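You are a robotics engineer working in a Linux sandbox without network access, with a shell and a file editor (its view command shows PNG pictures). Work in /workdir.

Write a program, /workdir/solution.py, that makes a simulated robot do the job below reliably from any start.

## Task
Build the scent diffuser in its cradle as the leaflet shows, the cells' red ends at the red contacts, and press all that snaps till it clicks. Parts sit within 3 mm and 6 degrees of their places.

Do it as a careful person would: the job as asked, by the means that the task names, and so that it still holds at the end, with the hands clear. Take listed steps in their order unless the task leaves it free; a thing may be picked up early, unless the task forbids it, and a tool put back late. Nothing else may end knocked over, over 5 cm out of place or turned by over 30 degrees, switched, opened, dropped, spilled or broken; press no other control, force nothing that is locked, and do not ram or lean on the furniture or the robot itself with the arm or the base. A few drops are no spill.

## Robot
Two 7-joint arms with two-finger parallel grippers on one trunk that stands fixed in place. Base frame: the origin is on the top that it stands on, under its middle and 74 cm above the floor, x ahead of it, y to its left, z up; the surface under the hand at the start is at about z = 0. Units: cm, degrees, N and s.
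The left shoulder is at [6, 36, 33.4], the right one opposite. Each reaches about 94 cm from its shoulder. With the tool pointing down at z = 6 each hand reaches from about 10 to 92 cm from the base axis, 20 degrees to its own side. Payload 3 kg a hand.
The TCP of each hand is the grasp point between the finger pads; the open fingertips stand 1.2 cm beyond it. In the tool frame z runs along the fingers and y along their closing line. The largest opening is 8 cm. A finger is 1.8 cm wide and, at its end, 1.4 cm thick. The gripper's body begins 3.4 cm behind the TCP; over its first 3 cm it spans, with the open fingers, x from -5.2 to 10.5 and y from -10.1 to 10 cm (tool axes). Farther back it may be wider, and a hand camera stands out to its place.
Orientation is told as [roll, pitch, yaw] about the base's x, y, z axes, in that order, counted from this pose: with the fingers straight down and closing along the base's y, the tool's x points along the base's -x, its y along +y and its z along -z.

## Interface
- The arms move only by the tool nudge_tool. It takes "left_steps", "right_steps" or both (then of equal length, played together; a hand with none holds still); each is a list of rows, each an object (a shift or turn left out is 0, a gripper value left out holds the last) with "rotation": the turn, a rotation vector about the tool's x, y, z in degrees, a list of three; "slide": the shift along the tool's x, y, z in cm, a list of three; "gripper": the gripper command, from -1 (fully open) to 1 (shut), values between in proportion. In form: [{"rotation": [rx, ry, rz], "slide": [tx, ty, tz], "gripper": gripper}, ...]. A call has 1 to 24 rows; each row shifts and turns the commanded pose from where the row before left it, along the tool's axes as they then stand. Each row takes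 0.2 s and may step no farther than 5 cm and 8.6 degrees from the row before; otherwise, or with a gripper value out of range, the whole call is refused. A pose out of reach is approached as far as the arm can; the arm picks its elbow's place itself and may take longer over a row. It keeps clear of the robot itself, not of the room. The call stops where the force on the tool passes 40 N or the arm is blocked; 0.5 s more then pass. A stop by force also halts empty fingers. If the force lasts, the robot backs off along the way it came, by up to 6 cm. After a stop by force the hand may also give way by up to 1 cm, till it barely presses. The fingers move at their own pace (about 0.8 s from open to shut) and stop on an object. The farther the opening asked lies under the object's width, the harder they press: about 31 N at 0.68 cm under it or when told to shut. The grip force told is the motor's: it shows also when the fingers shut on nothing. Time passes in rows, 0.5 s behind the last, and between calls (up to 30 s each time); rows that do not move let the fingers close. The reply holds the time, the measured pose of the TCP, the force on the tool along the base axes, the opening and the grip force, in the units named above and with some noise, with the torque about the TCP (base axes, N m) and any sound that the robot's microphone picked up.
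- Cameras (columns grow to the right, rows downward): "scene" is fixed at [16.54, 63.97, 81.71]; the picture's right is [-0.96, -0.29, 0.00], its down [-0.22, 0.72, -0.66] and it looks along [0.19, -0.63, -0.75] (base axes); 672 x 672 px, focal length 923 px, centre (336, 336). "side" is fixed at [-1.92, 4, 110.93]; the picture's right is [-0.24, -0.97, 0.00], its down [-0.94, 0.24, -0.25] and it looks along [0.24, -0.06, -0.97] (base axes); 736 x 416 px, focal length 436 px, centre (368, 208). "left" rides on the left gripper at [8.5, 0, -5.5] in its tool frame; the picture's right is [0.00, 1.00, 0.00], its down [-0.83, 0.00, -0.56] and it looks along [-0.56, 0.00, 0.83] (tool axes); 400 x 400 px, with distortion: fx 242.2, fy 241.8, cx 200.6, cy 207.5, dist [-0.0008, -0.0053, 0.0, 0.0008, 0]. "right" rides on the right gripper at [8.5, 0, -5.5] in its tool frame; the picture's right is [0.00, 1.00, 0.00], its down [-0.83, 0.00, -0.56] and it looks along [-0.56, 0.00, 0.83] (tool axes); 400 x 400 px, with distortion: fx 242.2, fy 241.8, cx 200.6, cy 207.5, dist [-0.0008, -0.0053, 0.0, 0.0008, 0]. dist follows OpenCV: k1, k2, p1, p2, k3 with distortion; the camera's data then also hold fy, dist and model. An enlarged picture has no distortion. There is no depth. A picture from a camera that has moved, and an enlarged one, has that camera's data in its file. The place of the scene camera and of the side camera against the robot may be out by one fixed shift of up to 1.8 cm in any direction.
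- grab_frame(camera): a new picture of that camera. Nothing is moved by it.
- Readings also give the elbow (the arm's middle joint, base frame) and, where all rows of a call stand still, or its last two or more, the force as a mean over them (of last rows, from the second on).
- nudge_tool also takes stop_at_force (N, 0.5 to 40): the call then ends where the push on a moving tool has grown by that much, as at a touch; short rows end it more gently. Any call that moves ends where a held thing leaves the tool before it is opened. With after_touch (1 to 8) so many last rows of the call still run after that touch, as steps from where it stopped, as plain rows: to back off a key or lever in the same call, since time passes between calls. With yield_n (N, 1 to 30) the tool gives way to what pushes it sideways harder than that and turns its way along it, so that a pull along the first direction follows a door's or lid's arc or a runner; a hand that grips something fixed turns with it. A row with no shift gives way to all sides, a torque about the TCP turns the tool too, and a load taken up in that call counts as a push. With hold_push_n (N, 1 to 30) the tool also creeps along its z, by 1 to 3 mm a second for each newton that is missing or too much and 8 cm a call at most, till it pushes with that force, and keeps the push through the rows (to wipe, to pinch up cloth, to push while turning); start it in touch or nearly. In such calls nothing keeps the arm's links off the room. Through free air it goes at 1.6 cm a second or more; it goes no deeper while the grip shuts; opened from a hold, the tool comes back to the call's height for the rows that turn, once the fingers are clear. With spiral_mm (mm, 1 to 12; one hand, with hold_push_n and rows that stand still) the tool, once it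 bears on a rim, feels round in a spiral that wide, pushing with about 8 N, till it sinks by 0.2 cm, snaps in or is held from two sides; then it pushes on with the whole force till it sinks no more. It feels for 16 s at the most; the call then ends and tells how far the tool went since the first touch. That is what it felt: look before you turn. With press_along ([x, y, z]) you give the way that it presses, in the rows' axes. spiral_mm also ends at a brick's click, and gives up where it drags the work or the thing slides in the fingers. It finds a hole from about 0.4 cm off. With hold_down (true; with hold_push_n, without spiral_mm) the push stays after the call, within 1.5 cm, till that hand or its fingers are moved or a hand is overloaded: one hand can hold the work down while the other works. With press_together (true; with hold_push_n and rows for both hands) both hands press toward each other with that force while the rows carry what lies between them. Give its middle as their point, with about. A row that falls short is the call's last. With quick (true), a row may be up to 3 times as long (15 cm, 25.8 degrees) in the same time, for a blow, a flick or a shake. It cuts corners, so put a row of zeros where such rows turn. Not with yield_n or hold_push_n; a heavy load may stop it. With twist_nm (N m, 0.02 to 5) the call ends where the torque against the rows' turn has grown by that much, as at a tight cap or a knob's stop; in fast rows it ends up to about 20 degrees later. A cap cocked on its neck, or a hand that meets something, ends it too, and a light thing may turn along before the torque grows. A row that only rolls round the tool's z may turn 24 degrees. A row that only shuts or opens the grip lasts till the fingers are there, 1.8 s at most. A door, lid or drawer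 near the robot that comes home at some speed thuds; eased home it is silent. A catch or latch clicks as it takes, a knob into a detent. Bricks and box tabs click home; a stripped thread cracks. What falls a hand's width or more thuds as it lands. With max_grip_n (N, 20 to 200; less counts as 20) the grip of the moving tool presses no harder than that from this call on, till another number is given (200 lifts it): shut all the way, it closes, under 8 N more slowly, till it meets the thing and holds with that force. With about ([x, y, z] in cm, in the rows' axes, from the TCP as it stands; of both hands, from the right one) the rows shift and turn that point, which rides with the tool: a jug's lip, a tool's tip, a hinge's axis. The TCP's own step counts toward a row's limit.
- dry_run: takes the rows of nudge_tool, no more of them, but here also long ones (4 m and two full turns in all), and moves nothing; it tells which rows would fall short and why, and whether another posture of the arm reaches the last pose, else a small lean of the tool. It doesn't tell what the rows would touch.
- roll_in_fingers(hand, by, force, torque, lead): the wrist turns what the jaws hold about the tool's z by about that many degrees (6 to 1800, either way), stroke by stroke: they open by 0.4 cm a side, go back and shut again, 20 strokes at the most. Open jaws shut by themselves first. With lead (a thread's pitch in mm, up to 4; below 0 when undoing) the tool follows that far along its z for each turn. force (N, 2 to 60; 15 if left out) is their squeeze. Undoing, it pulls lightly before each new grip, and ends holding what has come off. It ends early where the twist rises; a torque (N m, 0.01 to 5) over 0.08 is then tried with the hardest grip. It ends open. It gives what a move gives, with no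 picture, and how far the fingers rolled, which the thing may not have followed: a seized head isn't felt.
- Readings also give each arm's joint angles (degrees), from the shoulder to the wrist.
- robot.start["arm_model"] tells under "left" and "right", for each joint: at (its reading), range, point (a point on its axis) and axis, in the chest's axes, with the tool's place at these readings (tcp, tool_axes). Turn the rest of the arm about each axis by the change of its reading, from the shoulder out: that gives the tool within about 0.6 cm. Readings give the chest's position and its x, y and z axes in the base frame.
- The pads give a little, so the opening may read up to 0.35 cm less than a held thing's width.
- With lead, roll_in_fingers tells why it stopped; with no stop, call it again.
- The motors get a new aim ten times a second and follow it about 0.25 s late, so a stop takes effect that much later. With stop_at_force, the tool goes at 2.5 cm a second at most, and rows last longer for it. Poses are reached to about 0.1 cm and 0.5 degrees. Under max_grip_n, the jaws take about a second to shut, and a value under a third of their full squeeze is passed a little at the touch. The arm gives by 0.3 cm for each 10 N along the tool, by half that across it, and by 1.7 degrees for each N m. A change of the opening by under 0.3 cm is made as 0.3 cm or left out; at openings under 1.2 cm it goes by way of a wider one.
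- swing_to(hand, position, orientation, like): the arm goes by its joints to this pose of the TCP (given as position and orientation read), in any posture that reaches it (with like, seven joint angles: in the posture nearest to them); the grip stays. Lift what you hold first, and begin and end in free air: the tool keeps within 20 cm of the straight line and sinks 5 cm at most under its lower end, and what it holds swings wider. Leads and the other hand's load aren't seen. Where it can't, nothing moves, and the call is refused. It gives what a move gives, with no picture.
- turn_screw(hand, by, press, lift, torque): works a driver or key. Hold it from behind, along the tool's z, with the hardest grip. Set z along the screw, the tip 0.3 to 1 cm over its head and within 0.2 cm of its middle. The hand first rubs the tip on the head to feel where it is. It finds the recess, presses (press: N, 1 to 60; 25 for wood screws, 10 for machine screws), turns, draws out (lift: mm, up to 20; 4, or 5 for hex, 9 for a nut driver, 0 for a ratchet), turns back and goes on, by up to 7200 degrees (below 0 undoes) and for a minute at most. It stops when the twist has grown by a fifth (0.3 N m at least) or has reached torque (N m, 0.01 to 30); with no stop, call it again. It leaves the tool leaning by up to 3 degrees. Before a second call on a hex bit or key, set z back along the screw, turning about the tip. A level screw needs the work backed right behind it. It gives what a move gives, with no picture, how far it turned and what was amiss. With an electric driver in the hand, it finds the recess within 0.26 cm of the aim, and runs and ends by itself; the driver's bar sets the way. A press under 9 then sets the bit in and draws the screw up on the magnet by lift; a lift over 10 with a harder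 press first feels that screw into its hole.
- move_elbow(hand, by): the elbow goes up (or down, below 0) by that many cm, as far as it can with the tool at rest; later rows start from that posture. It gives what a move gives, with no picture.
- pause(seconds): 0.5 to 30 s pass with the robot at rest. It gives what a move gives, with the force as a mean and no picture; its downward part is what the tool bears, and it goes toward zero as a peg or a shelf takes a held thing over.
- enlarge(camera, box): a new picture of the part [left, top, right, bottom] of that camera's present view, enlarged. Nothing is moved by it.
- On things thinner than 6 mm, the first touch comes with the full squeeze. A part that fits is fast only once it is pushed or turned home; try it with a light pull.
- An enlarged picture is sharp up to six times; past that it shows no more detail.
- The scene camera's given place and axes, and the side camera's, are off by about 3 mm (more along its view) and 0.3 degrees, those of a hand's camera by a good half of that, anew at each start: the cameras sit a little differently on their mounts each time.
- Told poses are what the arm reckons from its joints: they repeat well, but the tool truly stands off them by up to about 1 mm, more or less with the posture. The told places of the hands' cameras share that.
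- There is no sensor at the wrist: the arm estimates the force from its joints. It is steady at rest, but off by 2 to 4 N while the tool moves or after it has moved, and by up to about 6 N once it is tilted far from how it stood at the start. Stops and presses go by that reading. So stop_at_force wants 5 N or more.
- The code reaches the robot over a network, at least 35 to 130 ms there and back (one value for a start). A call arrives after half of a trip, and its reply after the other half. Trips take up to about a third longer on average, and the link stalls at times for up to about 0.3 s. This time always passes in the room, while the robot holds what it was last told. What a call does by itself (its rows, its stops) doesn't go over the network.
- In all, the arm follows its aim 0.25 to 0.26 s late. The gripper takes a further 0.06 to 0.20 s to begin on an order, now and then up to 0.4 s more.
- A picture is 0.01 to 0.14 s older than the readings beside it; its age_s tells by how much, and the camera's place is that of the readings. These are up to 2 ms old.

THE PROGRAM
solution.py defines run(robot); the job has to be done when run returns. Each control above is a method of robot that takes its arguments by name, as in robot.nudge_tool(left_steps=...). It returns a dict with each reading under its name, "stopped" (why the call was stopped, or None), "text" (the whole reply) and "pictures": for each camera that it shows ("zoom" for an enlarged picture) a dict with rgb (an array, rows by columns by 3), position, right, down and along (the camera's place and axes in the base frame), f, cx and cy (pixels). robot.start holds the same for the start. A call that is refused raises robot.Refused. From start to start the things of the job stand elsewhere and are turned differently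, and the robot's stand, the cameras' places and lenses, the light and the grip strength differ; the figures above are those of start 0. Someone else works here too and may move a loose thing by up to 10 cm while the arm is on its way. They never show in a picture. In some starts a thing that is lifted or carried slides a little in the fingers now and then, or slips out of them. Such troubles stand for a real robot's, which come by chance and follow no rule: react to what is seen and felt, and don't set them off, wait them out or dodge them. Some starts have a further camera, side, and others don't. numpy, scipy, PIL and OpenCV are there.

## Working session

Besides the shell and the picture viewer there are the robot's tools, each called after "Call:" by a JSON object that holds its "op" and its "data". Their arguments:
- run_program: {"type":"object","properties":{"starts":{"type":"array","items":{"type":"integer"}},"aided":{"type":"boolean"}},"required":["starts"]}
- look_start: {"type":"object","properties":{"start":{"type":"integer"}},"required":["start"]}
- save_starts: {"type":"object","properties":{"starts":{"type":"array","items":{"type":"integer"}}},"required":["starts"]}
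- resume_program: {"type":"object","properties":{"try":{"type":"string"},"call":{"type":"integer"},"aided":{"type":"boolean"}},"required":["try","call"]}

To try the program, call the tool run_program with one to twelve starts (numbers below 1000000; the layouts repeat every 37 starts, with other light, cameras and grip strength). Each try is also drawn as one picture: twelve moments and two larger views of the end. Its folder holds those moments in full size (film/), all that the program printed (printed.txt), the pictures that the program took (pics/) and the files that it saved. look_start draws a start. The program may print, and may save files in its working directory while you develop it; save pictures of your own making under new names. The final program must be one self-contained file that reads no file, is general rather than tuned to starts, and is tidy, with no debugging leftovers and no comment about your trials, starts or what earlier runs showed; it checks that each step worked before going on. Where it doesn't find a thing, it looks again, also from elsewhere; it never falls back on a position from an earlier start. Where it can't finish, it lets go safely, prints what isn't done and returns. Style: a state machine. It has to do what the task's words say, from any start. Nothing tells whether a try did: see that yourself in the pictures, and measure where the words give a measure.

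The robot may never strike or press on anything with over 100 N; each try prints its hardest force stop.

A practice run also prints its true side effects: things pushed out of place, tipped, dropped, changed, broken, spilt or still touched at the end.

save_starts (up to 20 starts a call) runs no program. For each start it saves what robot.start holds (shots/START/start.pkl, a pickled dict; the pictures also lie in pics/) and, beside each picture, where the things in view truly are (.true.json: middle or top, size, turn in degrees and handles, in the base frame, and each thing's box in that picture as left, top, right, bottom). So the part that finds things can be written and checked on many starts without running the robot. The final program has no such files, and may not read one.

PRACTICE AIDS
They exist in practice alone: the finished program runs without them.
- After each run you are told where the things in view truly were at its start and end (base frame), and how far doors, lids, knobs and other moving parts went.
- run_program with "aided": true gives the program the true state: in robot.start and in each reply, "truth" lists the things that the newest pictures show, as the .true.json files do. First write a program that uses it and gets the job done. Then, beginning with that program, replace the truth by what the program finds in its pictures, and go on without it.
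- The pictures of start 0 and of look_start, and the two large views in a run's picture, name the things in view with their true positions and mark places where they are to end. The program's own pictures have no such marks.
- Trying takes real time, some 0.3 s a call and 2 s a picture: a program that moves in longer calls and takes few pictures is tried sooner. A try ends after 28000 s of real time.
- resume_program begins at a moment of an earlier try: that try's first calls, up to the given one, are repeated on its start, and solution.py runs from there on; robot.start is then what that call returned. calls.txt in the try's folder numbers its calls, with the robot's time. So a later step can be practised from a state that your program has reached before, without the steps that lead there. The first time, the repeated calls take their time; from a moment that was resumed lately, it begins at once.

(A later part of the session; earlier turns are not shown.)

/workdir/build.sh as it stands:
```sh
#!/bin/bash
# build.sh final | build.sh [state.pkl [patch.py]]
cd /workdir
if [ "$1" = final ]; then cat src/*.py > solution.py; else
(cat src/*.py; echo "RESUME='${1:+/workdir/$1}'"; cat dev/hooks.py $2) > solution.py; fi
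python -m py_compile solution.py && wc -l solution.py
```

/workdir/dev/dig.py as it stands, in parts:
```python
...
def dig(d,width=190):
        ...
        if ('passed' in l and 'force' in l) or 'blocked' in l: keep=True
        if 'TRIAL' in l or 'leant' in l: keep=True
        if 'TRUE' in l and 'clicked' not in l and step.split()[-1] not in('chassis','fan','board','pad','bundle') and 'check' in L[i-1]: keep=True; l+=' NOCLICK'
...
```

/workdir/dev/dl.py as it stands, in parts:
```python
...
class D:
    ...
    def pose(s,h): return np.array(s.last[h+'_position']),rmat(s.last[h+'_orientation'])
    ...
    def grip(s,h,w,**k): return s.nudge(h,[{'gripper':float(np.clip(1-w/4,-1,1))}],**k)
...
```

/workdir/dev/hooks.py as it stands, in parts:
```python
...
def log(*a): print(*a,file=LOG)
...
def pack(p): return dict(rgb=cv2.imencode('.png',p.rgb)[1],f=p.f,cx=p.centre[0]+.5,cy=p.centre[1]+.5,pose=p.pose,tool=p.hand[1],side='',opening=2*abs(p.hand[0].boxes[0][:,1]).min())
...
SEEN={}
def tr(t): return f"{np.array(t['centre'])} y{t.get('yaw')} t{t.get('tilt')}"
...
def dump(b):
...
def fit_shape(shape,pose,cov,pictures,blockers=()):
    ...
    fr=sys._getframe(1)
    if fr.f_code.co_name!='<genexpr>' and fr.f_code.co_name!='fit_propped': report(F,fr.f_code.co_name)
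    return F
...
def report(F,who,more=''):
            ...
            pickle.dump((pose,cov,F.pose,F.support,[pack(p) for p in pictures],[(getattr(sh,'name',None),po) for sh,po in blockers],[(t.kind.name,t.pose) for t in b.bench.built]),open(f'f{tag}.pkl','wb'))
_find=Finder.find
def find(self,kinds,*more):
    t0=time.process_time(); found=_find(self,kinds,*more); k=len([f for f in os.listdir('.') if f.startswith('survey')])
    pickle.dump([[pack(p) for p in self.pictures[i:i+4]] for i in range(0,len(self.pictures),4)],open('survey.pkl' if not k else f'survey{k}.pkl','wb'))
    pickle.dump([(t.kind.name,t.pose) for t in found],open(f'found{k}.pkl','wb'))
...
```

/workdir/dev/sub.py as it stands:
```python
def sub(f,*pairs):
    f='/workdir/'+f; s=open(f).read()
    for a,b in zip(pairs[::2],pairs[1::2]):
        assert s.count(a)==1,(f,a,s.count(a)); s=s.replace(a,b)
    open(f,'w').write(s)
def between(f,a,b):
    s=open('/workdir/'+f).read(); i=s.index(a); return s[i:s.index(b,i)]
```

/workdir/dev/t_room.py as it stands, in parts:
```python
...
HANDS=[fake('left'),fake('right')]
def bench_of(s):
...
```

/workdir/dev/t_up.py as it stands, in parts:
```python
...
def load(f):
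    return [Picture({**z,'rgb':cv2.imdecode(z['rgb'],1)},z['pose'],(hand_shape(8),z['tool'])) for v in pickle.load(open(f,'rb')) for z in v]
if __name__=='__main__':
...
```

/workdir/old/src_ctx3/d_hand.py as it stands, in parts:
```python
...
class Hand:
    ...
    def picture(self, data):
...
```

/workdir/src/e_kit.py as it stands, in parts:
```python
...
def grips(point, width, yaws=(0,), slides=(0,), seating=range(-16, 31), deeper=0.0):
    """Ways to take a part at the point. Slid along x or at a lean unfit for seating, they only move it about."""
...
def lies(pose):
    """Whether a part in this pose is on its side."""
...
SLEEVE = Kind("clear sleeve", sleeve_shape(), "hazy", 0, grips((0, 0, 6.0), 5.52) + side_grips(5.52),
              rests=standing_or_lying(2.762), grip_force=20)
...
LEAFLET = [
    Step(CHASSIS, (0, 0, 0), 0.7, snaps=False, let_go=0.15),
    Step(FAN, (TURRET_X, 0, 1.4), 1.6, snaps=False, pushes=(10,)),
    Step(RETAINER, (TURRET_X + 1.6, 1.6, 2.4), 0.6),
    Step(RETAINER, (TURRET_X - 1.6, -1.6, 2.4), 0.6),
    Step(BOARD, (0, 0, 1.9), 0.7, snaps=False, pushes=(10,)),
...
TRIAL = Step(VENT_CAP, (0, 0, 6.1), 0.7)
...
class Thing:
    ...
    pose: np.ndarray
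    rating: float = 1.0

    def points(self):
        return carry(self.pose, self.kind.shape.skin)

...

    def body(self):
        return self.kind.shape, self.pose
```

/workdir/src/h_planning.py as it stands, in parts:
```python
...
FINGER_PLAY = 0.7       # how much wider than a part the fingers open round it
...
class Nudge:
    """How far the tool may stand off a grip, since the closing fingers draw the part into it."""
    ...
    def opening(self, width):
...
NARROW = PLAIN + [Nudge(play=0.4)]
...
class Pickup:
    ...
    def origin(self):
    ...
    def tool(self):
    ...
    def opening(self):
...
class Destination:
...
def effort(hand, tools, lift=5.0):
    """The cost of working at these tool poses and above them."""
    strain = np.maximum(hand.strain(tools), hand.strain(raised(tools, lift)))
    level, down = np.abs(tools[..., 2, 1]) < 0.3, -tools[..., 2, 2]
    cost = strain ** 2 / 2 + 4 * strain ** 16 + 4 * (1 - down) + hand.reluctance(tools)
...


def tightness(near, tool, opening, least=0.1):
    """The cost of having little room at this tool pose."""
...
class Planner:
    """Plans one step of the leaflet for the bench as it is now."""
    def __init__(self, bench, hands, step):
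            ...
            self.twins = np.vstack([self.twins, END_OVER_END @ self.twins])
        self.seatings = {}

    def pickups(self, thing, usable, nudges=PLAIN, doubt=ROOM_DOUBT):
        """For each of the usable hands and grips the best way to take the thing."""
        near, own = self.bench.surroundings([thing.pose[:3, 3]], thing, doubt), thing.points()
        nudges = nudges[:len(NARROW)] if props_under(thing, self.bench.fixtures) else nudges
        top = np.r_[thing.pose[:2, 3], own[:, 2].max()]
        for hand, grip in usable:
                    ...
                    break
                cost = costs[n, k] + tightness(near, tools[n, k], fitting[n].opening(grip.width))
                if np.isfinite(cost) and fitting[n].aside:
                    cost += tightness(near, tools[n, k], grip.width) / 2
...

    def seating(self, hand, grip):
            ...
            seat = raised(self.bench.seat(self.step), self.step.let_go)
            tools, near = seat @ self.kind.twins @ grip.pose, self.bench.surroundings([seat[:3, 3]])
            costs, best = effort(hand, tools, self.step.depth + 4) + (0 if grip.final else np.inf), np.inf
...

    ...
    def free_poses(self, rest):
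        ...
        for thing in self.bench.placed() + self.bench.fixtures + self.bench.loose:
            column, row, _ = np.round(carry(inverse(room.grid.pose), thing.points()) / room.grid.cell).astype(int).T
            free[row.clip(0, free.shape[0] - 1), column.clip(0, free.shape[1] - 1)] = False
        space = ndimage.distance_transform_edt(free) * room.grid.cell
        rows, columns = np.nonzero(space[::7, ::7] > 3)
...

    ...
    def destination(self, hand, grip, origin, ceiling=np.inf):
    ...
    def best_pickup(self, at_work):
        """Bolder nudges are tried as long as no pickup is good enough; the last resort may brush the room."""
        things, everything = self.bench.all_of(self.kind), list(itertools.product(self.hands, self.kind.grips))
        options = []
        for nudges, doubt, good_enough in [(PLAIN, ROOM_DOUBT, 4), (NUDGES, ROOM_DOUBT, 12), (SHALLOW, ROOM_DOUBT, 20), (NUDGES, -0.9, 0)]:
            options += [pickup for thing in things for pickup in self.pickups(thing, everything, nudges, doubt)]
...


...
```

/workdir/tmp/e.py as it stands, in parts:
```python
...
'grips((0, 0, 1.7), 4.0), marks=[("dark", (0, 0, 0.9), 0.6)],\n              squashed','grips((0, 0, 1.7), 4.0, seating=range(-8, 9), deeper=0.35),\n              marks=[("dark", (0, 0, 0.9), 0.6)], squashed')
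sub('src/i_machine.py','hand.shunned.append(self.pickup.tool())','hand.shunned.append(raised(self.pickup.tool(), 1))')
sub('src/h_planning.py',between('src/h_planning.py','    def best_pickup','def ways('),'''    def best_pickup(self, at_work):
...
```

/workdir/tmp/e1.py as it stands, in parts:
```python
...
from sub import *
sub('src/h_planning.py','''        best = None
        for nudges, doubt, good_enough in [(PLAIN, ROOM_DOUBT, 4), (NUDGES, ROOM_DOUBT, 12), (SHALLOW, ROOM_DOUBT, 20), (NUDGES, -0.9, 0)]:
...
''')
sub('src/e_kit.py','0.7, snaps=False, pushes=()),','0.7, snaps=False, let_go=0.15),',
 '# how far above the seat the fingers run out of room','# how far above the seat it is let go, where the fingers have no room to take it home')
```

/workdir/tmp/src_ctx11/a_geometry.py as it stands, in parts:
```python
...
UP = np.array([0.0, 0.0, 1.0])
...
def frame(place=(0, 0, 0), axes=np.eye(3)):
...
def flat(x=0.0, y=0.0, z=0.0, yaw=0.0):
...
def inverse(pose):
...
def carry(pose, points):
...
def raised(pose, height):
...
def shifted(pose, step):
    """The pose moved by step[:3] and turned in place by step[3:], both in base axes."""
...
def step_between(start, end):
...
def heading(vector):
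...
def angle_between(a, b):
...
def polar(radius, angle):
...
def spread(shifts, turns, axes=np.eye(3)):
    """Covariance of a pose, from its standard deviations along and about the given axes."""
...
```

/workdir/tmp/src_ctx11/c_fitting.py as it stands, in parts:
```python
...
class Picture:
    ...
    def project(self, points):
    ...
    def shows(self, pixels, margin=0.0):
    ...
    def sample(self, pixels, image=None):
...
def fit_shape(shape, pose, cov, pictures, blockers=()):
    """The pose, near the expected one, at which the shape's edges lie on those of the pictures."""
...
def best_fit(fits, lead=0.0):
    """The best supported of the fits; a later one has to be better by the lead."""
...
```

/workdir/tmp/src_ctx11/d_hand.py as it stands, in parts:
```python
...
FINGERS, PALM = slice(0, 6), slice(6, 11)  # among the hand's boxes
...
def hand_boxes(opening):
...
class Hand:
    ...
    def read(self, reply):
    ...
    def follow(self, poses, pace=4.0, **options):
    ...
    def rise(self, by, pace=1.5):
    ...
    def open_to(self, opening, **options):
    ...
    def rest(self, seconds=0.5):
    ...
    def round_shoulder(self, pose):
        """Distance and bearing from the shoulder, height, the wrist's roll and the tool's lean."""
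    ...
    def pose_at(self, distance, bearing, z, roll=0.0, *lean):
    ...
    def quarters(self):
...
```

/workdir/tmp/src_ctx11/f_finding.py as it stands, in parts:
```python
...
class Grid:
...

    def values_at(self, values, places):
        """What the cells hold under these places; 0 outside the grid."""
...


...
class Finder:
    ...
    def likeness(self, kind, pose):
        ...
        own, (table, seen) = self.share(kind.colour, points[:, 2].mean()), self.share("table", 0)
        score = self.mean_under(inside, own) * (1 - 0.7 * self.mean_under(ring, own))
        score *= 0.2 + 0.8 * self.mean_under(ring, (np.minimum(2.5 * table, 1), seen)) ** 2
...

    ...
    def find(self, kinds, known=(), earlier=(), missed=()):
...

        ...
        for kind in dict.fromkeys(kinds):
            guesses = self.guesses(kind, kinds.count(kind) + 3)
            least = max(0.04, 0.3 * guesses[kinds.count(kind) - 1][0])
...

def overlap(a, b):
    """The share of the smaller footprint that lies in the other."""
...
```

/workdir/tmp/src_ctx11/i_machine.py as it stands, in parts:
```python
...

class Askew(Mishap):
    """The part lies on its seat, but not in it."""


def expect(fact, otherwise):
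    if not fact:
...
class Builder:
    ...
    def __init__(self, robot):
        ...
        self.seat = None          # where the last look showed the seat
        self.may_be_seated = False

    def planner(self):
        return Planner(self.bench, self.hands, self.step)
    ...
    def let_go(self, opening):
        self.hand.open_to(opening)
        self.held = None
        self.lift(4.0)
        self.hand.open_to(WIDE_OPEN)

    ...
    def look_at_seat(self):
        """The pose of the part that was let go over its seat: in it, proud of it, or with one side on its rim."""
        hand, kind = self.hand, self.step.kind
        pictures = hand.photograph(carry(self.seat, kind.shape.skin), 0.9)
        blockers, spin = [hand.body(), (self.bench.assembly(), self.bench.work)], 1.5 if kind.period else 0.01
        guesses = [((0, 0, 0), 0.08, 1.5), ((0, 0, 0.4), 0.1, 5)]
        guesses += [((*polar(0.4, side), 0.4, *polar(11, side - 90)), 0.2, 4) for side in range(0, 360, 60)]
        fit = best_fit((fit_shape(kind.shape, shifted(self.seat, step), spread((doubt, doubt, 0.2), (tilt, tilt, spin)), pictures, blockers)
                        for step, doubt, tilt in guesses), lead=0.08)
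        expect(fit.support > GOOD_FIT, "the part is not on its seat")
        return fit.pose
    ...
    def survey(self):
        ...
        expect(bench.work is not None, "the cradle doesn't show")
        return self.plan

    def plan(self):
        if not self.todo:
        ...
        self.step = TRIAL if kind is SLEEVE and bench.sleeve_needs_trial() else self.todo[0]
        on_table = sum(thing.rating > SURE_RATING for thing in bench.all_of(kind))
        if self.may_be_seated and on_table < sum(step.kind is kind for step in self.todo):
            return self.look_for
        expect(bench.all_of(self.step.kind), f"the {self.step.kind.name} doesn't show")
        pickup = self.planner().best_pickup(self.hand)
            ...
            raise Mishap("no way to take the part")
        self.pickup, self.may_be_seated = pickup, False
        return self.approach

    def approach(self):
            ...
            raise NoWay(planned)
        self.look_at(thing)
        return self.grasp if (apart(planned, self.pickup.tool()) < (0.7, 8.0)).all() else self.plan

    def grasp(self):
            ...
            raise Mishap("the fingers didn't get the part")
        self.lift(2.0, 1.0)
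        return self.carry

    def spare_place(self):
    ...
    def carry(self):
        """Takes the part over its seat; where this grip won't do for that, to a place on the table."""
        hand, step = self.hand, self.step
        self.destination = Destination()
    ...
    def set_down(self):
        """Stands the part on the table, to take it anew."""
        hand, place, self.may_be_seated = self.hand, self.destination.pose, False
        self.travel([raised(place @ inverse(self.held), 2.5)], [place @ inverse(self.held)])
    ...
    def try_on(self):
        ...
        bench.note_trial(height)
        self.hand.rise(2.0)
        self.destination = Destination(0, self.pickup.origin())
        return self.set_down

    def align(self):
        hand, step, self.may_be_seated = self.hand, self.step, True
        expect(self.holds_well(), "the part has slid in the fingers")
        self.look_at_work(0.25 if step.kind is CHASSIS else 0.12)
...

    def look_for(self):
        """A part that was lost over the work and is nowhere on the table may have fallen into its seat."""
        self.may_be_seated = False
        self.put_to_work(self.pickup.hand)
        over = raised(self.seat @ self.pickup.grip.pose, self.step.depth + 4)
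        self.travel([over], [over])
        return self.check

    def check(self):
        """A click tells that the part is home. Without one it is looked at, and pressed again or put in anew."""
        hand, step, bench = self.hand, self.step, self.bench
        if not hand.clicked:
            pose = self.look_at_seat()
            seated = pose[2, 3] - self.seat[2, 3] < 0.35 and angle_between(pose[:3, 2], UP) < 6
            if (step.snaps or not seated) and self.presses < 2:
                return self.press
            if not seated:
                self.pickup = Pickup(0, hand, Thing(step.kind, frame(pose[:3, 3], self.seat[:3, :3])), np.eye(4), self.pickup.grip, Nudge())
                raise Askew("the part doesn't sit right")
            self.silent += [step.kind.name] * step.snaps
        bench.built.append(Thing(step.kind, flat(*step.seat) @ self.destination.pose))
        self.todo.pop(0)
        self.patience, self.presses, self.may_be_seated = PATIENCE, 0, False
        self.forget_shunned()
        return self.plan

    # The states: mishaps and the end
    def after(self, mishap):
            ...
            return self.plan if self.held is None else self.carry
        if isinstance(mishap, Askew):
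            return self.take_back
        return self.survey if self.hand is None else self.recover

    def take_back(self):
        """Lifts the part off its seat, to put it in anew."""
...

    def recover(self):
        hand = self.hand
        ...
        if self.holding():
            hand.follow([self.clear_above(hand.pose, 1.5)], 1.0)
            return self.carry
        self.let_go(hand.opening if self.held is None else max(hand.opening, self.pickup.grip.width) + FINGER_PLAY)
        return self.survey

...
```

View /workdir/tmp/m.png

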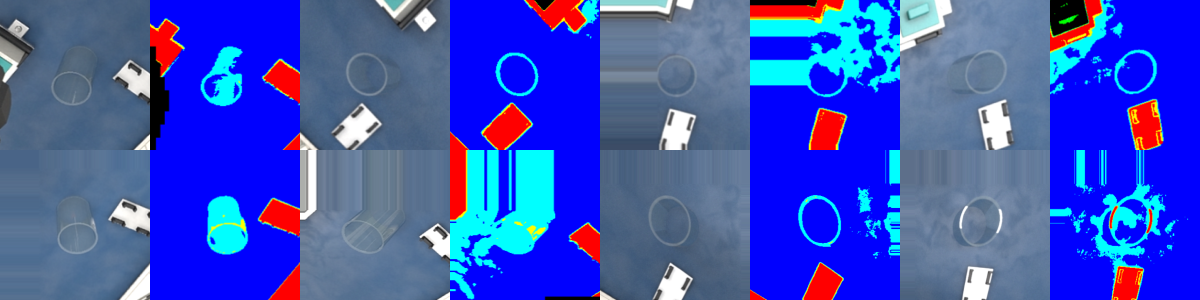

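```bash
cd /workdir && sed -n 1,94p src/a_geometry.py | grep -n -E '^(import|from|def |[A-Z_, ]+ = )' | cut -c1-150; cat > tmp/e2.py <<'E'
import sys; sys.path.insert(0,'dev')
from sub import *
sub('src/f_finding.py','''        score = self.mean_under(inside, own) *''','''        if kind is SLEEVE and not lies(pose):   # only its upper rim shows well
            inside, own = foot - cv2.erode(foot, disc(2)), self.share(kind.colour, kind.height)
        score = self.mean_under(inside, own) *''',
'kinds.count(kind) + 3)','kinds.count(kind) + 5)')
E
python tmp/e2.py; cat > dev/t_slv.py <<'E'
from t_up import *
from multiprocessing import Pool
import re
def one(f):
    F=Finder(load(f),Grid(flat(-10,-105),(95,195),.25)); out=[]
    for sc,po in F.guesses(SLEEVE,4):
        t=F.examine(SLEEVE,sc,po); out.append((t.rating,sc,'L' if lies(po) else 'S',t.pose[:2,3].round()))
    out.sort(key=lambda o:-o[0]); a=out[0]; b=next((o for o in out if np.linalg.norm(o[3]-a[3])>6),out[-1]); c=next(o for o in out if o[2]!=a[2])
    return f"{f[14:-4]} {a[2]}{a[3]} r{a[0]:.2f} sc{a[1]:.2f} | far {b[2]} r{b[0]:.2f} | other rest r{c[0]:.2f}"
if __name__=='__main__':
    R='/workdir/runs/'; fs=[R+'044_start137/survey7.pkl',R+'044_start137/survey6.pkl',R+'030_start42/survey4.pkl',R+'044_start117/survey1.pkl']+sorted(glob.glob(R+'043_start97/survey[3-9].pkl'))+sorted(glob.glob(R+'044*/survey.pkl'))
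    cv2.setNumThreads(1)
    with Pool(2) as P: print('\n'.join(P.map(one,fs,1)))
E
cd dev && python t_slv.py
```

```text
1:import itertools
2:from contextlib import suppress
3:from dataclasses import dataclass, field
4:from functools import cache, cached_property, reduce
6:import cv2
7:import numpy as np
8:from scipy import ndimage
9:from scipy.spatial.transform import Rotation
15:UP = np.array([0.0, 0.0, 1.0])
16:POINTING_DOWN = np.diag([-1.0, 1.0, -1.0])
19:def frame(place=(0, 0, 0), axes=np.eye(3)):
25:def turn(vector):
29:def turn_of(axes):
33:def flat(x=0.0, y=0.0, z=0.0, yaw=0.0):
37:def inverse(pose):
41:def carry(pose, points):
45:def raised(pose, height):
49:def shifted(pose, step):
55:def step_between(start, end):
59:def heading(vector):
63:def wrapped(angle, period=360.0):
67:def angle_between(a, b):
71:def unit(vector):
75:def polar(radius, angle):
79:def spread(shifts, turns, axes=np.eye(3)):
044_start137/survey7 S[ 40. -24.] r0.27 sc0.64 | far S r0.05 | other rest r0.08
044_start137/survey6 S[ 40. -24.] r0.27 sc0.69 | far L r0.05 | other rest r0.05
030_start42/survey4 S[ 39. -67.] r0.32 sc0.78 | far L r0.08 | other rest r0.12
044_start117/survey1 S[ 45. -15.] r0.28 sc0.65 | far L r0.08 | other rest r0.08
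043_start97/survey3 S[ 50. -41.] r0.31 sc0.76 | far L r0.04 | other rest r0.11
043_start97/survey4 L[ 53. -47.] r0.36 sc0.70 | far L r0.09 | other rest r0.06
044_start107/survey L[51. -5.] r0.33 sc0.69 | far S r0.03 | other rest r0.03
044_start110/survey L[ 48. -67.] r0.37 sc0.74 | far S r0.03 | other rest r0.03
044_start113/survey L[ 39. -13.] r0.44 sc0.89 | far L r0.07 | other rest r0.08
044_start114/survey L[ 25. -86.] r0.42 sc0.74 | far L r0.09 | other rest r0.06
044_start117/survey L[ 42. -29.] r0.36 sc0.72 | far L r0.08 | other rest r0.08
044_start118/survey L[ 36. -20.] r0.29 sc0.63 | far L r0.04 | other rest r0.03
044_start123/survey L[ 44. -11.] r0.42 sc0.80 | far S r0.04 | other rest r0.09
044_start137/survey L[ 37. -30.] r0.38 sc0.88 | far L r0.12 | other rest r0.06
044_start138/survey L[39.  1.] r0.37 sc0.77 | far L r0.08 | other rest r0.09
044_start139/survey L[ 51. -30.] r0.39 sc0.80 | far S r0.03 | other rest r0.08
044_start88/survey L[ 51. -33.] r0.32 sc0.73 | far L r0.09 | other rest r0.07
044_start99/survey L[ 42. -11.] r0.43 sc0.82 | far L r0.07 | other rest r0.08
```

```bash
cd /workdir && sed -n 45,86p src/a_geometry.py && cat > tmp/e3.py <<'E'
import sys; sys.path.insert(0,'dev')
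from sub import *
sub('src/a_geometry.py','from scipy.spatial.transform','from scipy.spatial import ConvexHull\nfrom scipy.spatial.transform')
sub('src/e_kit.py','''    rating: float = 1.0
''','''    rating: float = 1.0
    perched: bool = False   # it has fallen onto other things
''')
sub('src/f_finding.py','''def overlap(a, b):''','''def height_map(things, grid):
    points, heights = np.vstack([thing.points() for thing in things]), np.zeros(grid.size[::-1])
    np.maximum.at(heights, grid.cells_under(points), points[:, 2])
    return ndimage.grey_closing(heights, 5)


def perches(lost, things):
    """Poses in which a part that left the fingers like this may have come to rest on the things."""
    kind, grid = lost.kind, Grid(flat(*(lost.pose[:2, 3] - 20)), (40, 40), 0.2)
    heights = height_map(things, grid)
    yaws = heading(lost.pose[:3, 0]) + np.array((0, -15, 15, -30, 30) if kind.period else (0,))
    for x, y, yaw in itertools.product(*(lost.pose[:2, 3:] + np.arange(-7, 7.1, 0.5)), yaws):
        foot = carry(flat(x, y, 0, yaw), kind.shape.skin)[:, :2]
        under = np.c_[foot, heights[grid.cells_under(np.c_[foot, 0 * foot[:, 0]])]]
        if under[:, 2].max() > 0.1:
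            faces = ConvexHull(np.vstack([under, under * (1, 1, 0) - UP])).equations
            faces = faces[faces[:, 2] > 0.7]
            levels = -(faces[:, :2] @ (x, y) + faces[:, 3]) / faces[:, 2]
            for normal, level in zip(faces[levels.argsort()[:1], :3], np.sort(levels)):
                yield frame((x, y, level), Rotation.align_vectors(normal, UP)[0].as_matrix()) @ flat(yaw=yaw)


def fit_perched(kind, poses, pictures, blockers):
    """The best fit near any of the poses, by its edges and by how much of it shows the kind's colour."""
    masks = [((colour_bits(picture) & BITS[kind.colour]) > 0).astype(np.float32) for picture in pictures]
    skin = kind.shape.skin[::len(kind.shape.skin) // 60 + 1]

    def coloured(poses):
        pixels = [picture.project([carry(pose, skin) for pose in poses])[0] for picture in pictures]
        shown = [picture.shows(at) for picture, at in zip(pictures, pixels)]
        hits = [picture.sample(at, mask) for picture, at, mask in zip(pictures, pixels, masks)]
        return np.multiply(hits, shown).sum((0, 2)) / (1 + np.sum(shown, (0, 2)))

    cov = spread((0.25, 0.25, 0.3), (6, 6, 7 if kind.period else 0.01))
    fits = [fit_shape(kind.shape, poses[k], cov, pictures, blockers) for k in np.argsort(-coloured(poses))[:60]]
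    return fits[np.argmax((0.3 + coloured([fit.pose for fit in fits])) * [fit.support for fit in fits])]


def overlap(a, b):''',
'''    def values_at(self, values, places):''','''    def cells_under(self, places):
        """The rows and columns of the nearest cells."""
        columns, rows = np.round(carry(inverse(self.pose), places)[:, :2] / self.cell).astype(int).clip(0, np.subtract(self.size, 1)).T
        return rows, columns

    def values_at(self, values, places):''')
sub('src/h_planning.py','''            column, row, _ = np.round(carry(inverse(room.grid.pose), thing.points()) / room.grid.cell).astype(int).T
            free[row.clip(0, free.shape[0] - 1), column.clip(0, free.shape[1] - 1)] = False
''','''            free[room.grid.cells_under(thing.points())] = False
''',
'np.abs(tools[..., 2, 1]) < 0.3','np.abs(tools[..., 2, 1]) < 0.45',
'''        nudges = nudges[:len(NARROW)] if props_under(thing, self.bench.fixtures) else nudges
''','''        nudges = nudges[:len(NARROW)] if thing.perched or props_under(thing, self.bench.fixtures) else nudges
''',
'''tightness(near, tools[n, k], fitting[n].opening(grip.width))
''','''tightness(near, tools[n, k], fitting[n].opening(grip.width), -0.25 if thing.perched else 0.1)
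''',
'''        options = []
''','''        things, options = [thing for thing in things if thing.perched] or things, []
''')
f='src/i_machine.py'
sub(f,'''class Askew(Mishap):
    """The part lies on its seat, but not in it."""


''','',
'''        self.may_be_seated = False

    def planner''','''        self.lost = None          # the part as it last left the fingers

    def planner''',
'''        self.hand.open_to(opening)
        self.held = None
''','''        self.hand.open_to(opening)
        if self.held is not None:
            self.lost, self.held = Thing(self.step.kind, self.hand.pose @ self.held), None
''',
'''        return self.plan

    def plan(self):''','''        sure = [thing.kind for thing in found if thing.rating > SURE_RATING]
        return self.look_for if self.lost and sure.count(self.lost.kind) < kinds.count(self.lost.kind) else self.plan

    def plan(self):''',
'''        on_table = sum(thing.rating > SURE_RATING for thing in bench.all_of(kind))
        if self.may_be_seated and on_table < sum(step.kind is kind for step in self.todo):
            return self.look_for
''','',
'''        self.pickup, self.may_be_seated = pickup, False
''','''        self.pickup = pickup
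''',
'''        self.look_at(thing)
        return self.grasp''','''        if not thing.perched:
            self.look_at(thing)
        return self.grasp''',
'''        self.lift(2.0, 1.0)
        return self.carry
''','''        self.seat, self.presses = None, 0
        self.lift(2.0 + thing.perched * self.step.depth, 1.0)
        return self.carry
''',
'''hand, place, self.may_be_seated = self.hand, self.destination.pose, False''','''hand, place, self.seat = self.hand, self.destination.pose, None''',
'''        self.hand.rise(2.0)
        self.destination = Destination(0, self.pickup.origin())
        return self.set_down
''','''        self.hand.rise(2.0)
        return self.put_back

    def put_back(self):
        self.destination = self.spare_place() if self.pickup.thing.perched else Destination(0, self.pickup.origin())
        return self.set_down
''',
'''hand, step, self.may_be_seated = self.hand, self.step, True''','''hand, step = self.hand, self.step''',
'''self.patience, self.presses, self.may_be_seated = PATIENCE, 0, False''','''self.patience, self.lost = PATIENCE, None''',
'''        if isinstance(mishap, Askew):
            return self.take_back
''','',
'''            hand.follow([self.clear_above(hand.pose, 1.5)], 1.0)
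            return self.carry
''','''            hand.follow([self.clear_above(hand.pose, 1.5)], 1.0)
            self.out_of_date = self.step is TRIAL
            return self.put_back if self.step is TRIAL else self.carry
''')
s=open(f).read()
a=s.index('    def look_for(self):'); b=s.index('    def check(self):')
s=s[:a]+'''    def look_for(self):
        """A part that has left the fingers and isn't on the table may lie on the work: looks there from three sides."""
        hand, bench, lost, pictures = self.pickup.hand, self.bench, self.lost, []
        self.put_to_work(hand)
        self.lost, others = None, bench.placed() + bench.fixtures + [thing for thing in bench.loose if thing.kind is not lost.kind]
        poses = list(perches(lost, others)) + ([] if self.seat is None else [pose for pose, _ in seat_guesses(self.seat, lost.kind)])
        if not poses:
            return self.plan
        middle = frame(np.median(poses, axis=0)[:3, 3] + 9 * UP)
        for roll in (0, -70, 70):
            view = self.clear_above(hand.pose_at(*hand.round_shoulder(middle)[:3], hand.roll_middle + roll), 1.5)
            with suppress(NoWay):
                self.travel([view], [view])
                pictures += hand.quarters()
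        fit = fit_perched(lost.kind, poses, pictures, [thing.body() for thing in others])
        if fit.support < GOOD_FIT:
            return self.plan
        self.lost = Thing(lost.kind, fit.pose, perched=True)
        if self.presses < 2 and self.step is not TRIAL and self.seat is not None and self.lost.is_near(self.seat):
            over = raised(self.seat @ self.pickup.grip.pose, self.step.depth + 4)
            self.travel([over], [over])
            return self.check
        bench.loose.append(self.lost)
        return self.plan

'''+s[b:]
a=s.index('    def take_back(self):'); b=s.index('    def recover(self):')
s=s[:a]+s[b:]
open(f,'w').write(s)
sub(f,'''            if not seated:
                self.pickup = Pickup(0, hand, Thing(step.kind, frame(pose[:3, 3], self.seat[:3, :3])), np.eye(4), self.pickup.grip, Nudge())
                raise Askew("the part doesn't sit right")
''','''            expect(seated, "the part doesn't sit right")
''',
'''        blockers, spin = [hand.body(), (self.bench.assembly(), self.bench.work)], 1.5 if kind.period else 0.01
        guesses = [((0, 0, 0), 0.08, 1.5), ((0, 0, 0.4), 0.1, 5)]
        guesses += [((*polar(0.4, side), 0.4, *polar(11, side - 90)), 0.2, 4) for side in range(0, 360, 60)]
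        fit = best_fit((fit_shape(kind.shape, shifted(self.seat, step), spread((doubt, doubt, 0.2), (tilt, tilt, spin)), pictures, blockers)
                        for step, doubt, tilt in guesses), lead=0.08)
''','''        blockers = [hand.body(), (self.bench.assembly(), self.bench.work)]
        fit = best_fit((fit_shape(kind.shape, *guess, pictures, blockers) for guess in seat_guesses(self.seat, kind)), lead=0.08)
''',
'''        """The pose of the part that was let go over its seat: in it, proud of it, or with one side on its rim."""''','''        """The pose of the part that was let go over its seat."""''')
sub('src/f_finding.py','''def height_map(''','''def seat_guesses(seat, kind):
    """Poses, with their spreads, of a part in its seat, proud of it, or with one side on its rim."""
    guesses = [((0, 0, 0), 0.08, 1.5), ((0, 0, 0.4), 0.1, 5)]
    guesses += [((*polar(0.4, side), 0.4, *polar(11, side - 90)), 0.2, 4) for side in range(0, 360, 60)]
    return [(shifted(seat, step), spread((doubt, doubt, 0.2), (tilt, tilt, 1.5 if kind.period else 0.01)))
            for step, doubt, tilt in guesses]


def height_map(''')
sub('src/e_kit.py','''    def body(self):
        return self.kind.shape, self.pose''','''    def is_near(self, seat):
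        steps = np.array([step_between(seat, pose) for pose in self.pose @ self.kind.twins])
        return bool((np.linalg.norm(steps.reshape(-1, 2, 3), axis=2) < (1.0, 12)).all(1).any())

    def body(self):
        return self.kind.shape, self.pose''')
E
python tmp/e3.py; grep -n 'out_of_date\|may_be_seated\|Askew' src/*.py
```

```text
def raised(pose, height):
    return flat(z=height) @ pose


def shifted(pose, step):
    """The pose moved by step[:3] and turned in place by step[3:], both in base axes."""
    step = np.r_[step, np.zeros(6 - len(step))]
    return frame(pose[:3, 3] + step[:3], turn(step[3:]) @ pose[:3, :3])


def step_between(start, end):
    return np.r_[end[:3, 3] - start[:3, 3], turn_of(end[:3, :3] @ start[:3, :3].T)]


def heading(vector):
    return float(np.degrees(np.arctan2(vector[1], vector[0])))


def wrapped(angle, period=360.0):
    return (angle + period / 2) % period - period / 2


def angle_between(a, b):
    return float(np.degrees(np.arctan2(np.linalg.norm(np.cross(a, b)), np.dot(a, b))))


def unit(vector):
    return vector / np.maximum(np.linalg.norm(vector, axis=-1, keepdims=True), 1e-9)


def polar(radius, angle):
    return radius * np.cos(np.radians(angle)), radius * np.sin(np.radians(angle))


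def spread(shifts, turns, axes=np.eye(3)):
    """Covariance of a pose, from its standard deviations along and about the given axes."""
    root = np.kron(np.eye(2), axes) * np.r_[shifts, turns]
    return root @ root.T


# ----------------------------------------------------------------------------
# Shapes: the edges that a thing shows, and the solids that hide edges
src/i_machine.py:503:            self.out_of_date = self.step is TRIAL
```

```bash
cd /workdir && cat > tmp/e4.py <<'E'
import sys; sys.path.insert(0,'dev')
from sub import *
f='src/i_machine.py'
sub(f,'''            self.out_of_date = self.step is TRIAL
            return self.put_back if self.step is TRIAL else self.carry
        self.let_go(hand.opening if self.held is None else max(hand.opening, self.pickup.grip.width) + FINGER_PLAY)
''','''            if self.step is not TRIAL:
                return self.carry
            self.put_back()
        else:
            self.let_go(hand.opening if self.held is None else max(hand.opening, self.pickup.grip.width) + FINGER_PLAY)
''','''Destination(0, self.pickup.origin())
        return self.set_down
''','''Destination(0, self.pickup.origin())
        return self.set_down()
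''',
'''        fit = fit_perched(lost''','''        expect(pictures, "no way to look at the work")
        fit = fit_perched(lost''')
sub('dev/hooks.py',"and fr.f_code.co_name!='fit_propped'","and fr.f_code.co_name not in('fit_propped','fit_perched')",
'_find=Finder.find','''_perched=fit_perched
def fit_perched(kind,poses,pictures,blockers):
    t0=time.process_time(); F=_perched(kind,poses,pictures,blockers); b=G['b']; report(F,'perched',f' of {len(poses)} in {time.process_time()-t0:.0f}s')
    mid=carry(F.pose,(0,0,kind.height/2)); ts=SEEN.get(kind.name,[]); now=G.get('truth',{}).get(kind.name)
    log(f"  PERCH {kind.name.split()[-1]} s{F.support:.2f} at {mid} y{heading(F.pose[:3,0]):.0f} t{angle_between(F.pose[:3,2],UP):.0f} true",[tr(t) for t in now or ts],'' if now else 'unseen')
    pickle.dump(dict(kind=kind.name,poses=poses,pics=[pack(p) for p in pictures],others=[(t.kind.name,t.pose) for t in b.bench.placed()+b.bench.fixtures+b.bench.loose if t.kind is not kind or t not in b.bench.loose],truth=now or ts,seat=b.seat,lost=G.get('lost')),open(f"perch_{G['n']}.pkl",'wb'))
    return F
_perches=perches
def perches(lost,things): G['lost']=lost.pose; return _perches(lost,things)
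_find=Finder.find''',
"for v in pickle" if False else "pickle.dump([[pack(p) for p in self.pictures[i:i+4]]","if k<12: pickle.dump([[pack(p) for p in self.pictures[i:i+4]]")
sub('dev/dig.py',"if 'TRIAL' in l or","if 'PERCH' in l or 'TRIAL' in l or")
E
python tmp/e4.py; cat > dev/p_drop.py <<'E'
PATIENCE=28
def patch(b):
    rng=np.random.default_rng(int(abs(b.hands[0].pose[:3,3].sum())*1000)); done=set(); real=b.align; b.patience=PATIENCE
    first=rng.integers(0,12)
    def align():
        st,h=b.step,b.hand
        if st not in done:
            done.add(st)
            if LEAFLET.index(st)>=first and rng.random()<.5:
                off=rng.normal(size=2)*(.25 if rng.random()<.55 else 1.6)
                b.look_at_held(); h.follow([b.tool_over_seat(max(b.above_seat(),st.depth+2))],2.)
                goal=b.clear_above(shifted(b.tool_over_seat(st.depth+2+rng.uniform(0,1.)),(*off,0,0,0,rng.normal()*5)),.4)
                h.follow([goal],2.); h.open_to(b.pickup.grip.width+1.2); h.rest(1.); h.dropped=True
                raise Mishap(f'TEST DROP {off}')
        return real()
    b.align=align
E
./build.sh "" dev/p_drop.py; cat > dev/t_perch0.py <<'E'
from t_room import *
b=bench_of(88); t0=time.time()
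b.built+= [Thing(s.kind,flat(*s.seat)) for s in LEAFLET[:1]]
for st in LEAFLET[1:]:
    t0=time.time(); lost=Thing(st.kind,raised(b.seat(st),3)); P=list(perches(lost,b.placed()+b.fixtures)); p=min(P,key=lambda p:np.linalg.norm(p[:2,3]-lost.pose[:2,3]-(.5,0)))
    th=Thing(st.kind,p,perched=True); keep=b.loose; b.loose=[t for t in keep if t.kind is not st.kind]+[th]; t1=time.time()-t0
    k=Planner(b,HANDS,st).best_pickup(None)
    print(st.kind.name,len(P),f'{t1:.0f}s',step_between(b.seat(st),p).round(1),th.is_near(b.seat(st)),k and (round(k.cost,1),round(angle_between(k.tool()[:3,2],-UP)),k.grip.final))
    b.loose=b.loose[:-1]; b.built.append(Thing(st.kind,flat(*st.seat)))
E
cd dev; python t_perch0.py
```

```text
2311 solution.py
fan 3421 2s [  0.5   0.    1.3 -23.3  20.5   0. ] False (np.float64(0.7), 31, True)
fan retainer 374 0s [  0.5   0.    0.4 -36.5  18.   -0. ] False (np.float64(1.2), 41, True)
fan retainer 456 0s [ 0.5  0.   0.3 -3.4 23.2  0. ] False (np.float64(0.7), 23, True)
circuit board 3741 2s [ 0.5  0.   0.3  8.8  0.1 -0. ] True None
cell 2802 1s [ 0.5  0.   0.9  5.9 -0.   0. ] True (np.float64(0.2), 6, np.True_)
cell 2802 1s [ 0.5  0.   0.9  4.6 -0.   0. ] False (np.float64(2.2), 5, np.True_)
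cover 4147 4s [0.5 0.  3.8 0.  0.9 0. ] False (np.float64(0.0), 1, True)
battery hatch 3803 2s [0.5 0.  0.4 0.  0.  0. ] True (np.float64(0.2), 0, True)
red key cap 521 0s [ 0.5  0.   0.4 -3.9 40.9  0. ] False (np.float64(1.2), 20, True)
green key cap 521 0s [ 0.5  0.   0.4 -3.9 40.9  0. ] False (np.float64(3.4), 16, True)
speed knob 522 0s [ 0.5  0.   0.4  8.4 31.3  0. ] False (np.float64(1.0), 32, True)
filter pad 629 1s [ 0.5  0.   0.4  0.1 -4.8  0. ] True (np.float64(0.4), 5, True)
turret cup 3529 11s [0.5 0.  0.9 0.  0.  0. ] False (np.float64(0.2), 0, True)
tube bundle 3080 5s [  0.5   0.    1.9  -0.8 -29.7   0. ] False (np.float64(0.9), 30, True)
clear sleeve 668 2s [0.5 0.  5.2 0.  0.  0. ] False (np.float64(1.3), 44, False)
vent cap 3450 8s [0.5 0.  0.6 0.  0.  0. ] True (np.float64(0.2), 0, True)
```

```bash
cd /workdir/dev; cat > t_perch1.py <<'E'
from t_room import *
b=bench_of(88); b.built+= [Thing(s.kind,flat(*s.seat)) for s in LEAFLET[:4]]; st=LEAFLET[4]
for step in [(0,0,0),(0,0,.5),(.5,0,.3,8.8,0,0)]:
  th=Thing(st.kind,shifted(b.seat(st),step),perched=True); b.loose=[t for t in b.loose if t.kind is not st.kind]+[th]; near=b.surroundings([th.pose[:3,3]],th)
  for g in st.kind.grips[0:24:12]+st.kind.grips[24::12]:
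    T=th.pose@g.pose; print(step,g.width,[float(effort(h,T[None])[0].round(1)) for h in HANDS],round(near.gap(hand_boxes(g.width+.4),T),2),round(gap_between(hand_boxes(g.width)[PALM],T,th.points()),2))
E
python t_perch1.py; grep -A12 'def board_shape' ../src/b_shapes.py
```

```text
(0, 0, 0) 1.36 [0.3, 0.2] 0.19 2.18
(0, 0, 0) 1.36 [0.1, 0.2] 0.19 2.18
(0, 0, 0) 3.22 [0.1, inf] 0.45 2.13
(0, 0, 0) 3.22 [inf, 0.2] 0.45 2.13
(0, 0, 0.5) 1.36 [0.3, 0.2] 0.31 2.18
(0, 0, 0.5) 1.36 [0.1, 0.2] 0.31 2.18
(0, 0, 0.5) 3.22 [0.1, inf] 0.57 2.13
(0, 0, 0.5) 3.22 [inf, 0.2] 0.57 2.13
(0.5, 0, 0.3, 8.8, 0, 0) 1.36 [0.3, 0.3] -0.21 2.18
(0.5, 0, 0.3, 8.8, 0, 0) 1.36 [0.2, 0.3] -0.21 2.18
(0.5, 0, 0.3, 8.8, 0, 0) 3.22 [0.1, inf] 0.55 2.13
(0.5, 0, 0.3, 8.8, 0, 0) 3.22 [inf, 0.3] 0.55 2.13
def board_shape():
    shape = Shape(0.12).box(both(2.2), both(2.3), (0, 0.15), margin=0.3, posts=False)
    shape.box(both(0.68), (0.12, 1.48), (0.15, 1.16), foot=False).post(0.3, (1.16, 2.77), (0, 0.8), 0.1, foot=False)
    for a in SIDES:
        shape.arc(0.2, 0.15, (a * 1.6, 1.7)).box((a * 0.664, a * 1.536), (-1.736, -0.864), (0.15, 0.92))
        shape.post(0.22, (0.92, 2.8), (a * 1.1, -1.3), 0.1)
    return shape


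def cell_shape():
    body = Shape(0.1).lathe([(0, -2.5), (0.71, -2.5), (0.71, 1.25), (0.71, 2.32), (0, 2.32)])
    return Group((body, frame((0, 0, 0.71), LYING)))
```

```bash
cd /workdir/dev; cat >> t_perch1.py <<'E'
P=Planner(b,HANDS,st); ev=list(itertools.product(HANDS,st.kind.grips))
o=list(P.pickups(th,ev)); print(len(o),[(round(p.cost,1),p.grip.width) for p in o][:8]); p=P.best_pickup(None); print(p and (p.cost,p.grip.width))
lost=Thing(st.kind,raised(b.seat(st),3)); Q=list(perches(lost,b.placed()+b.fixtures)); q=min(Q,key=lambda p:np.linalg.norm(p[:2,3]-lost.pose[:2,3]-(.5,0))); print(q.round(2),th.pose.round(2))
th.pose=q; print(len(list(P.pickups(th,ev))))
E
python t_perch1.py | tail -12
```

```text
(0.5, 0, 0.3, 8.8, 0, 0) 3.22 [0.1, inf] 0.55 2.13
(0.5, 0, 0.3, 8.8, 0, 0) 3.22 [inf, 0.3] 0.55 2.13
71 [(np.float64(4.9), 1.36), (np.float64(1.2), 1.36), (np.float64(1.0), 1.36), (np.float64(1.1), 1.36), (np.float64(2.5), 1.36), (np.float64(3.0), 1.36), (np.float64(1.3), 1.36), (np.float64(0.8), 1.36)]
None
[[-0.    1.    0.   30.06]
 [-0.99 -0.   -0.15 -6.11]
 [-0.15 -0.    0.99  2.76]
 [ 0.    0.    0.    1.  ]] [[-0.    1.    0.   30.06]
 [-0.99 -0.   -0.15 -6.11]
 [-0.15 -0.    0.99  2.8 ]
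 [ 0.    0.    0.    1.  ]]
67
```

```bash
cd /workdir && cat > tmp/e5.py <<'E'
import sys; sys.path.insert(0,'dev')
from sub import *
sub('src/h_planning.py','''        self.seatings = {}
''','''        self.seatings = {}
        self.perched = next((thing for thing in bench.all_of(self.kind) if thing.perched), None)
''','self.bench.surroundings([seat[:3, 3]])','self.bench.surroundings([seat[:3, 3]], self.perched)',
'''        things, everything = self.bench.all_of(self.kind), list(itertools.product(self.hands, self.kind.grips))
        things, options = [thing for thing in things if thing.perched] or things, []
''','''        things = [self.perched] if self.perched else self.bench.all_of(self.kind)
        everything, options = list(itertools.product(self.hands, self.kind.grips)), []
''')
E
python tmp/e5.py && ./build.sh "" dev/p_drop.py && cd dev && python t_perch0.py | sed -n '4p;15p'
```

```text
2312 solution.py
circuit board 3741 2s [ 0.5  0.   0.3  8.8  0.1 -0. ] True (np.float64(0.8), 24, True)
clear sleeve 668 2s [0.5 0.  5.2 0.  0.  0. ] False (np.float64(0.1), 0, True)
```

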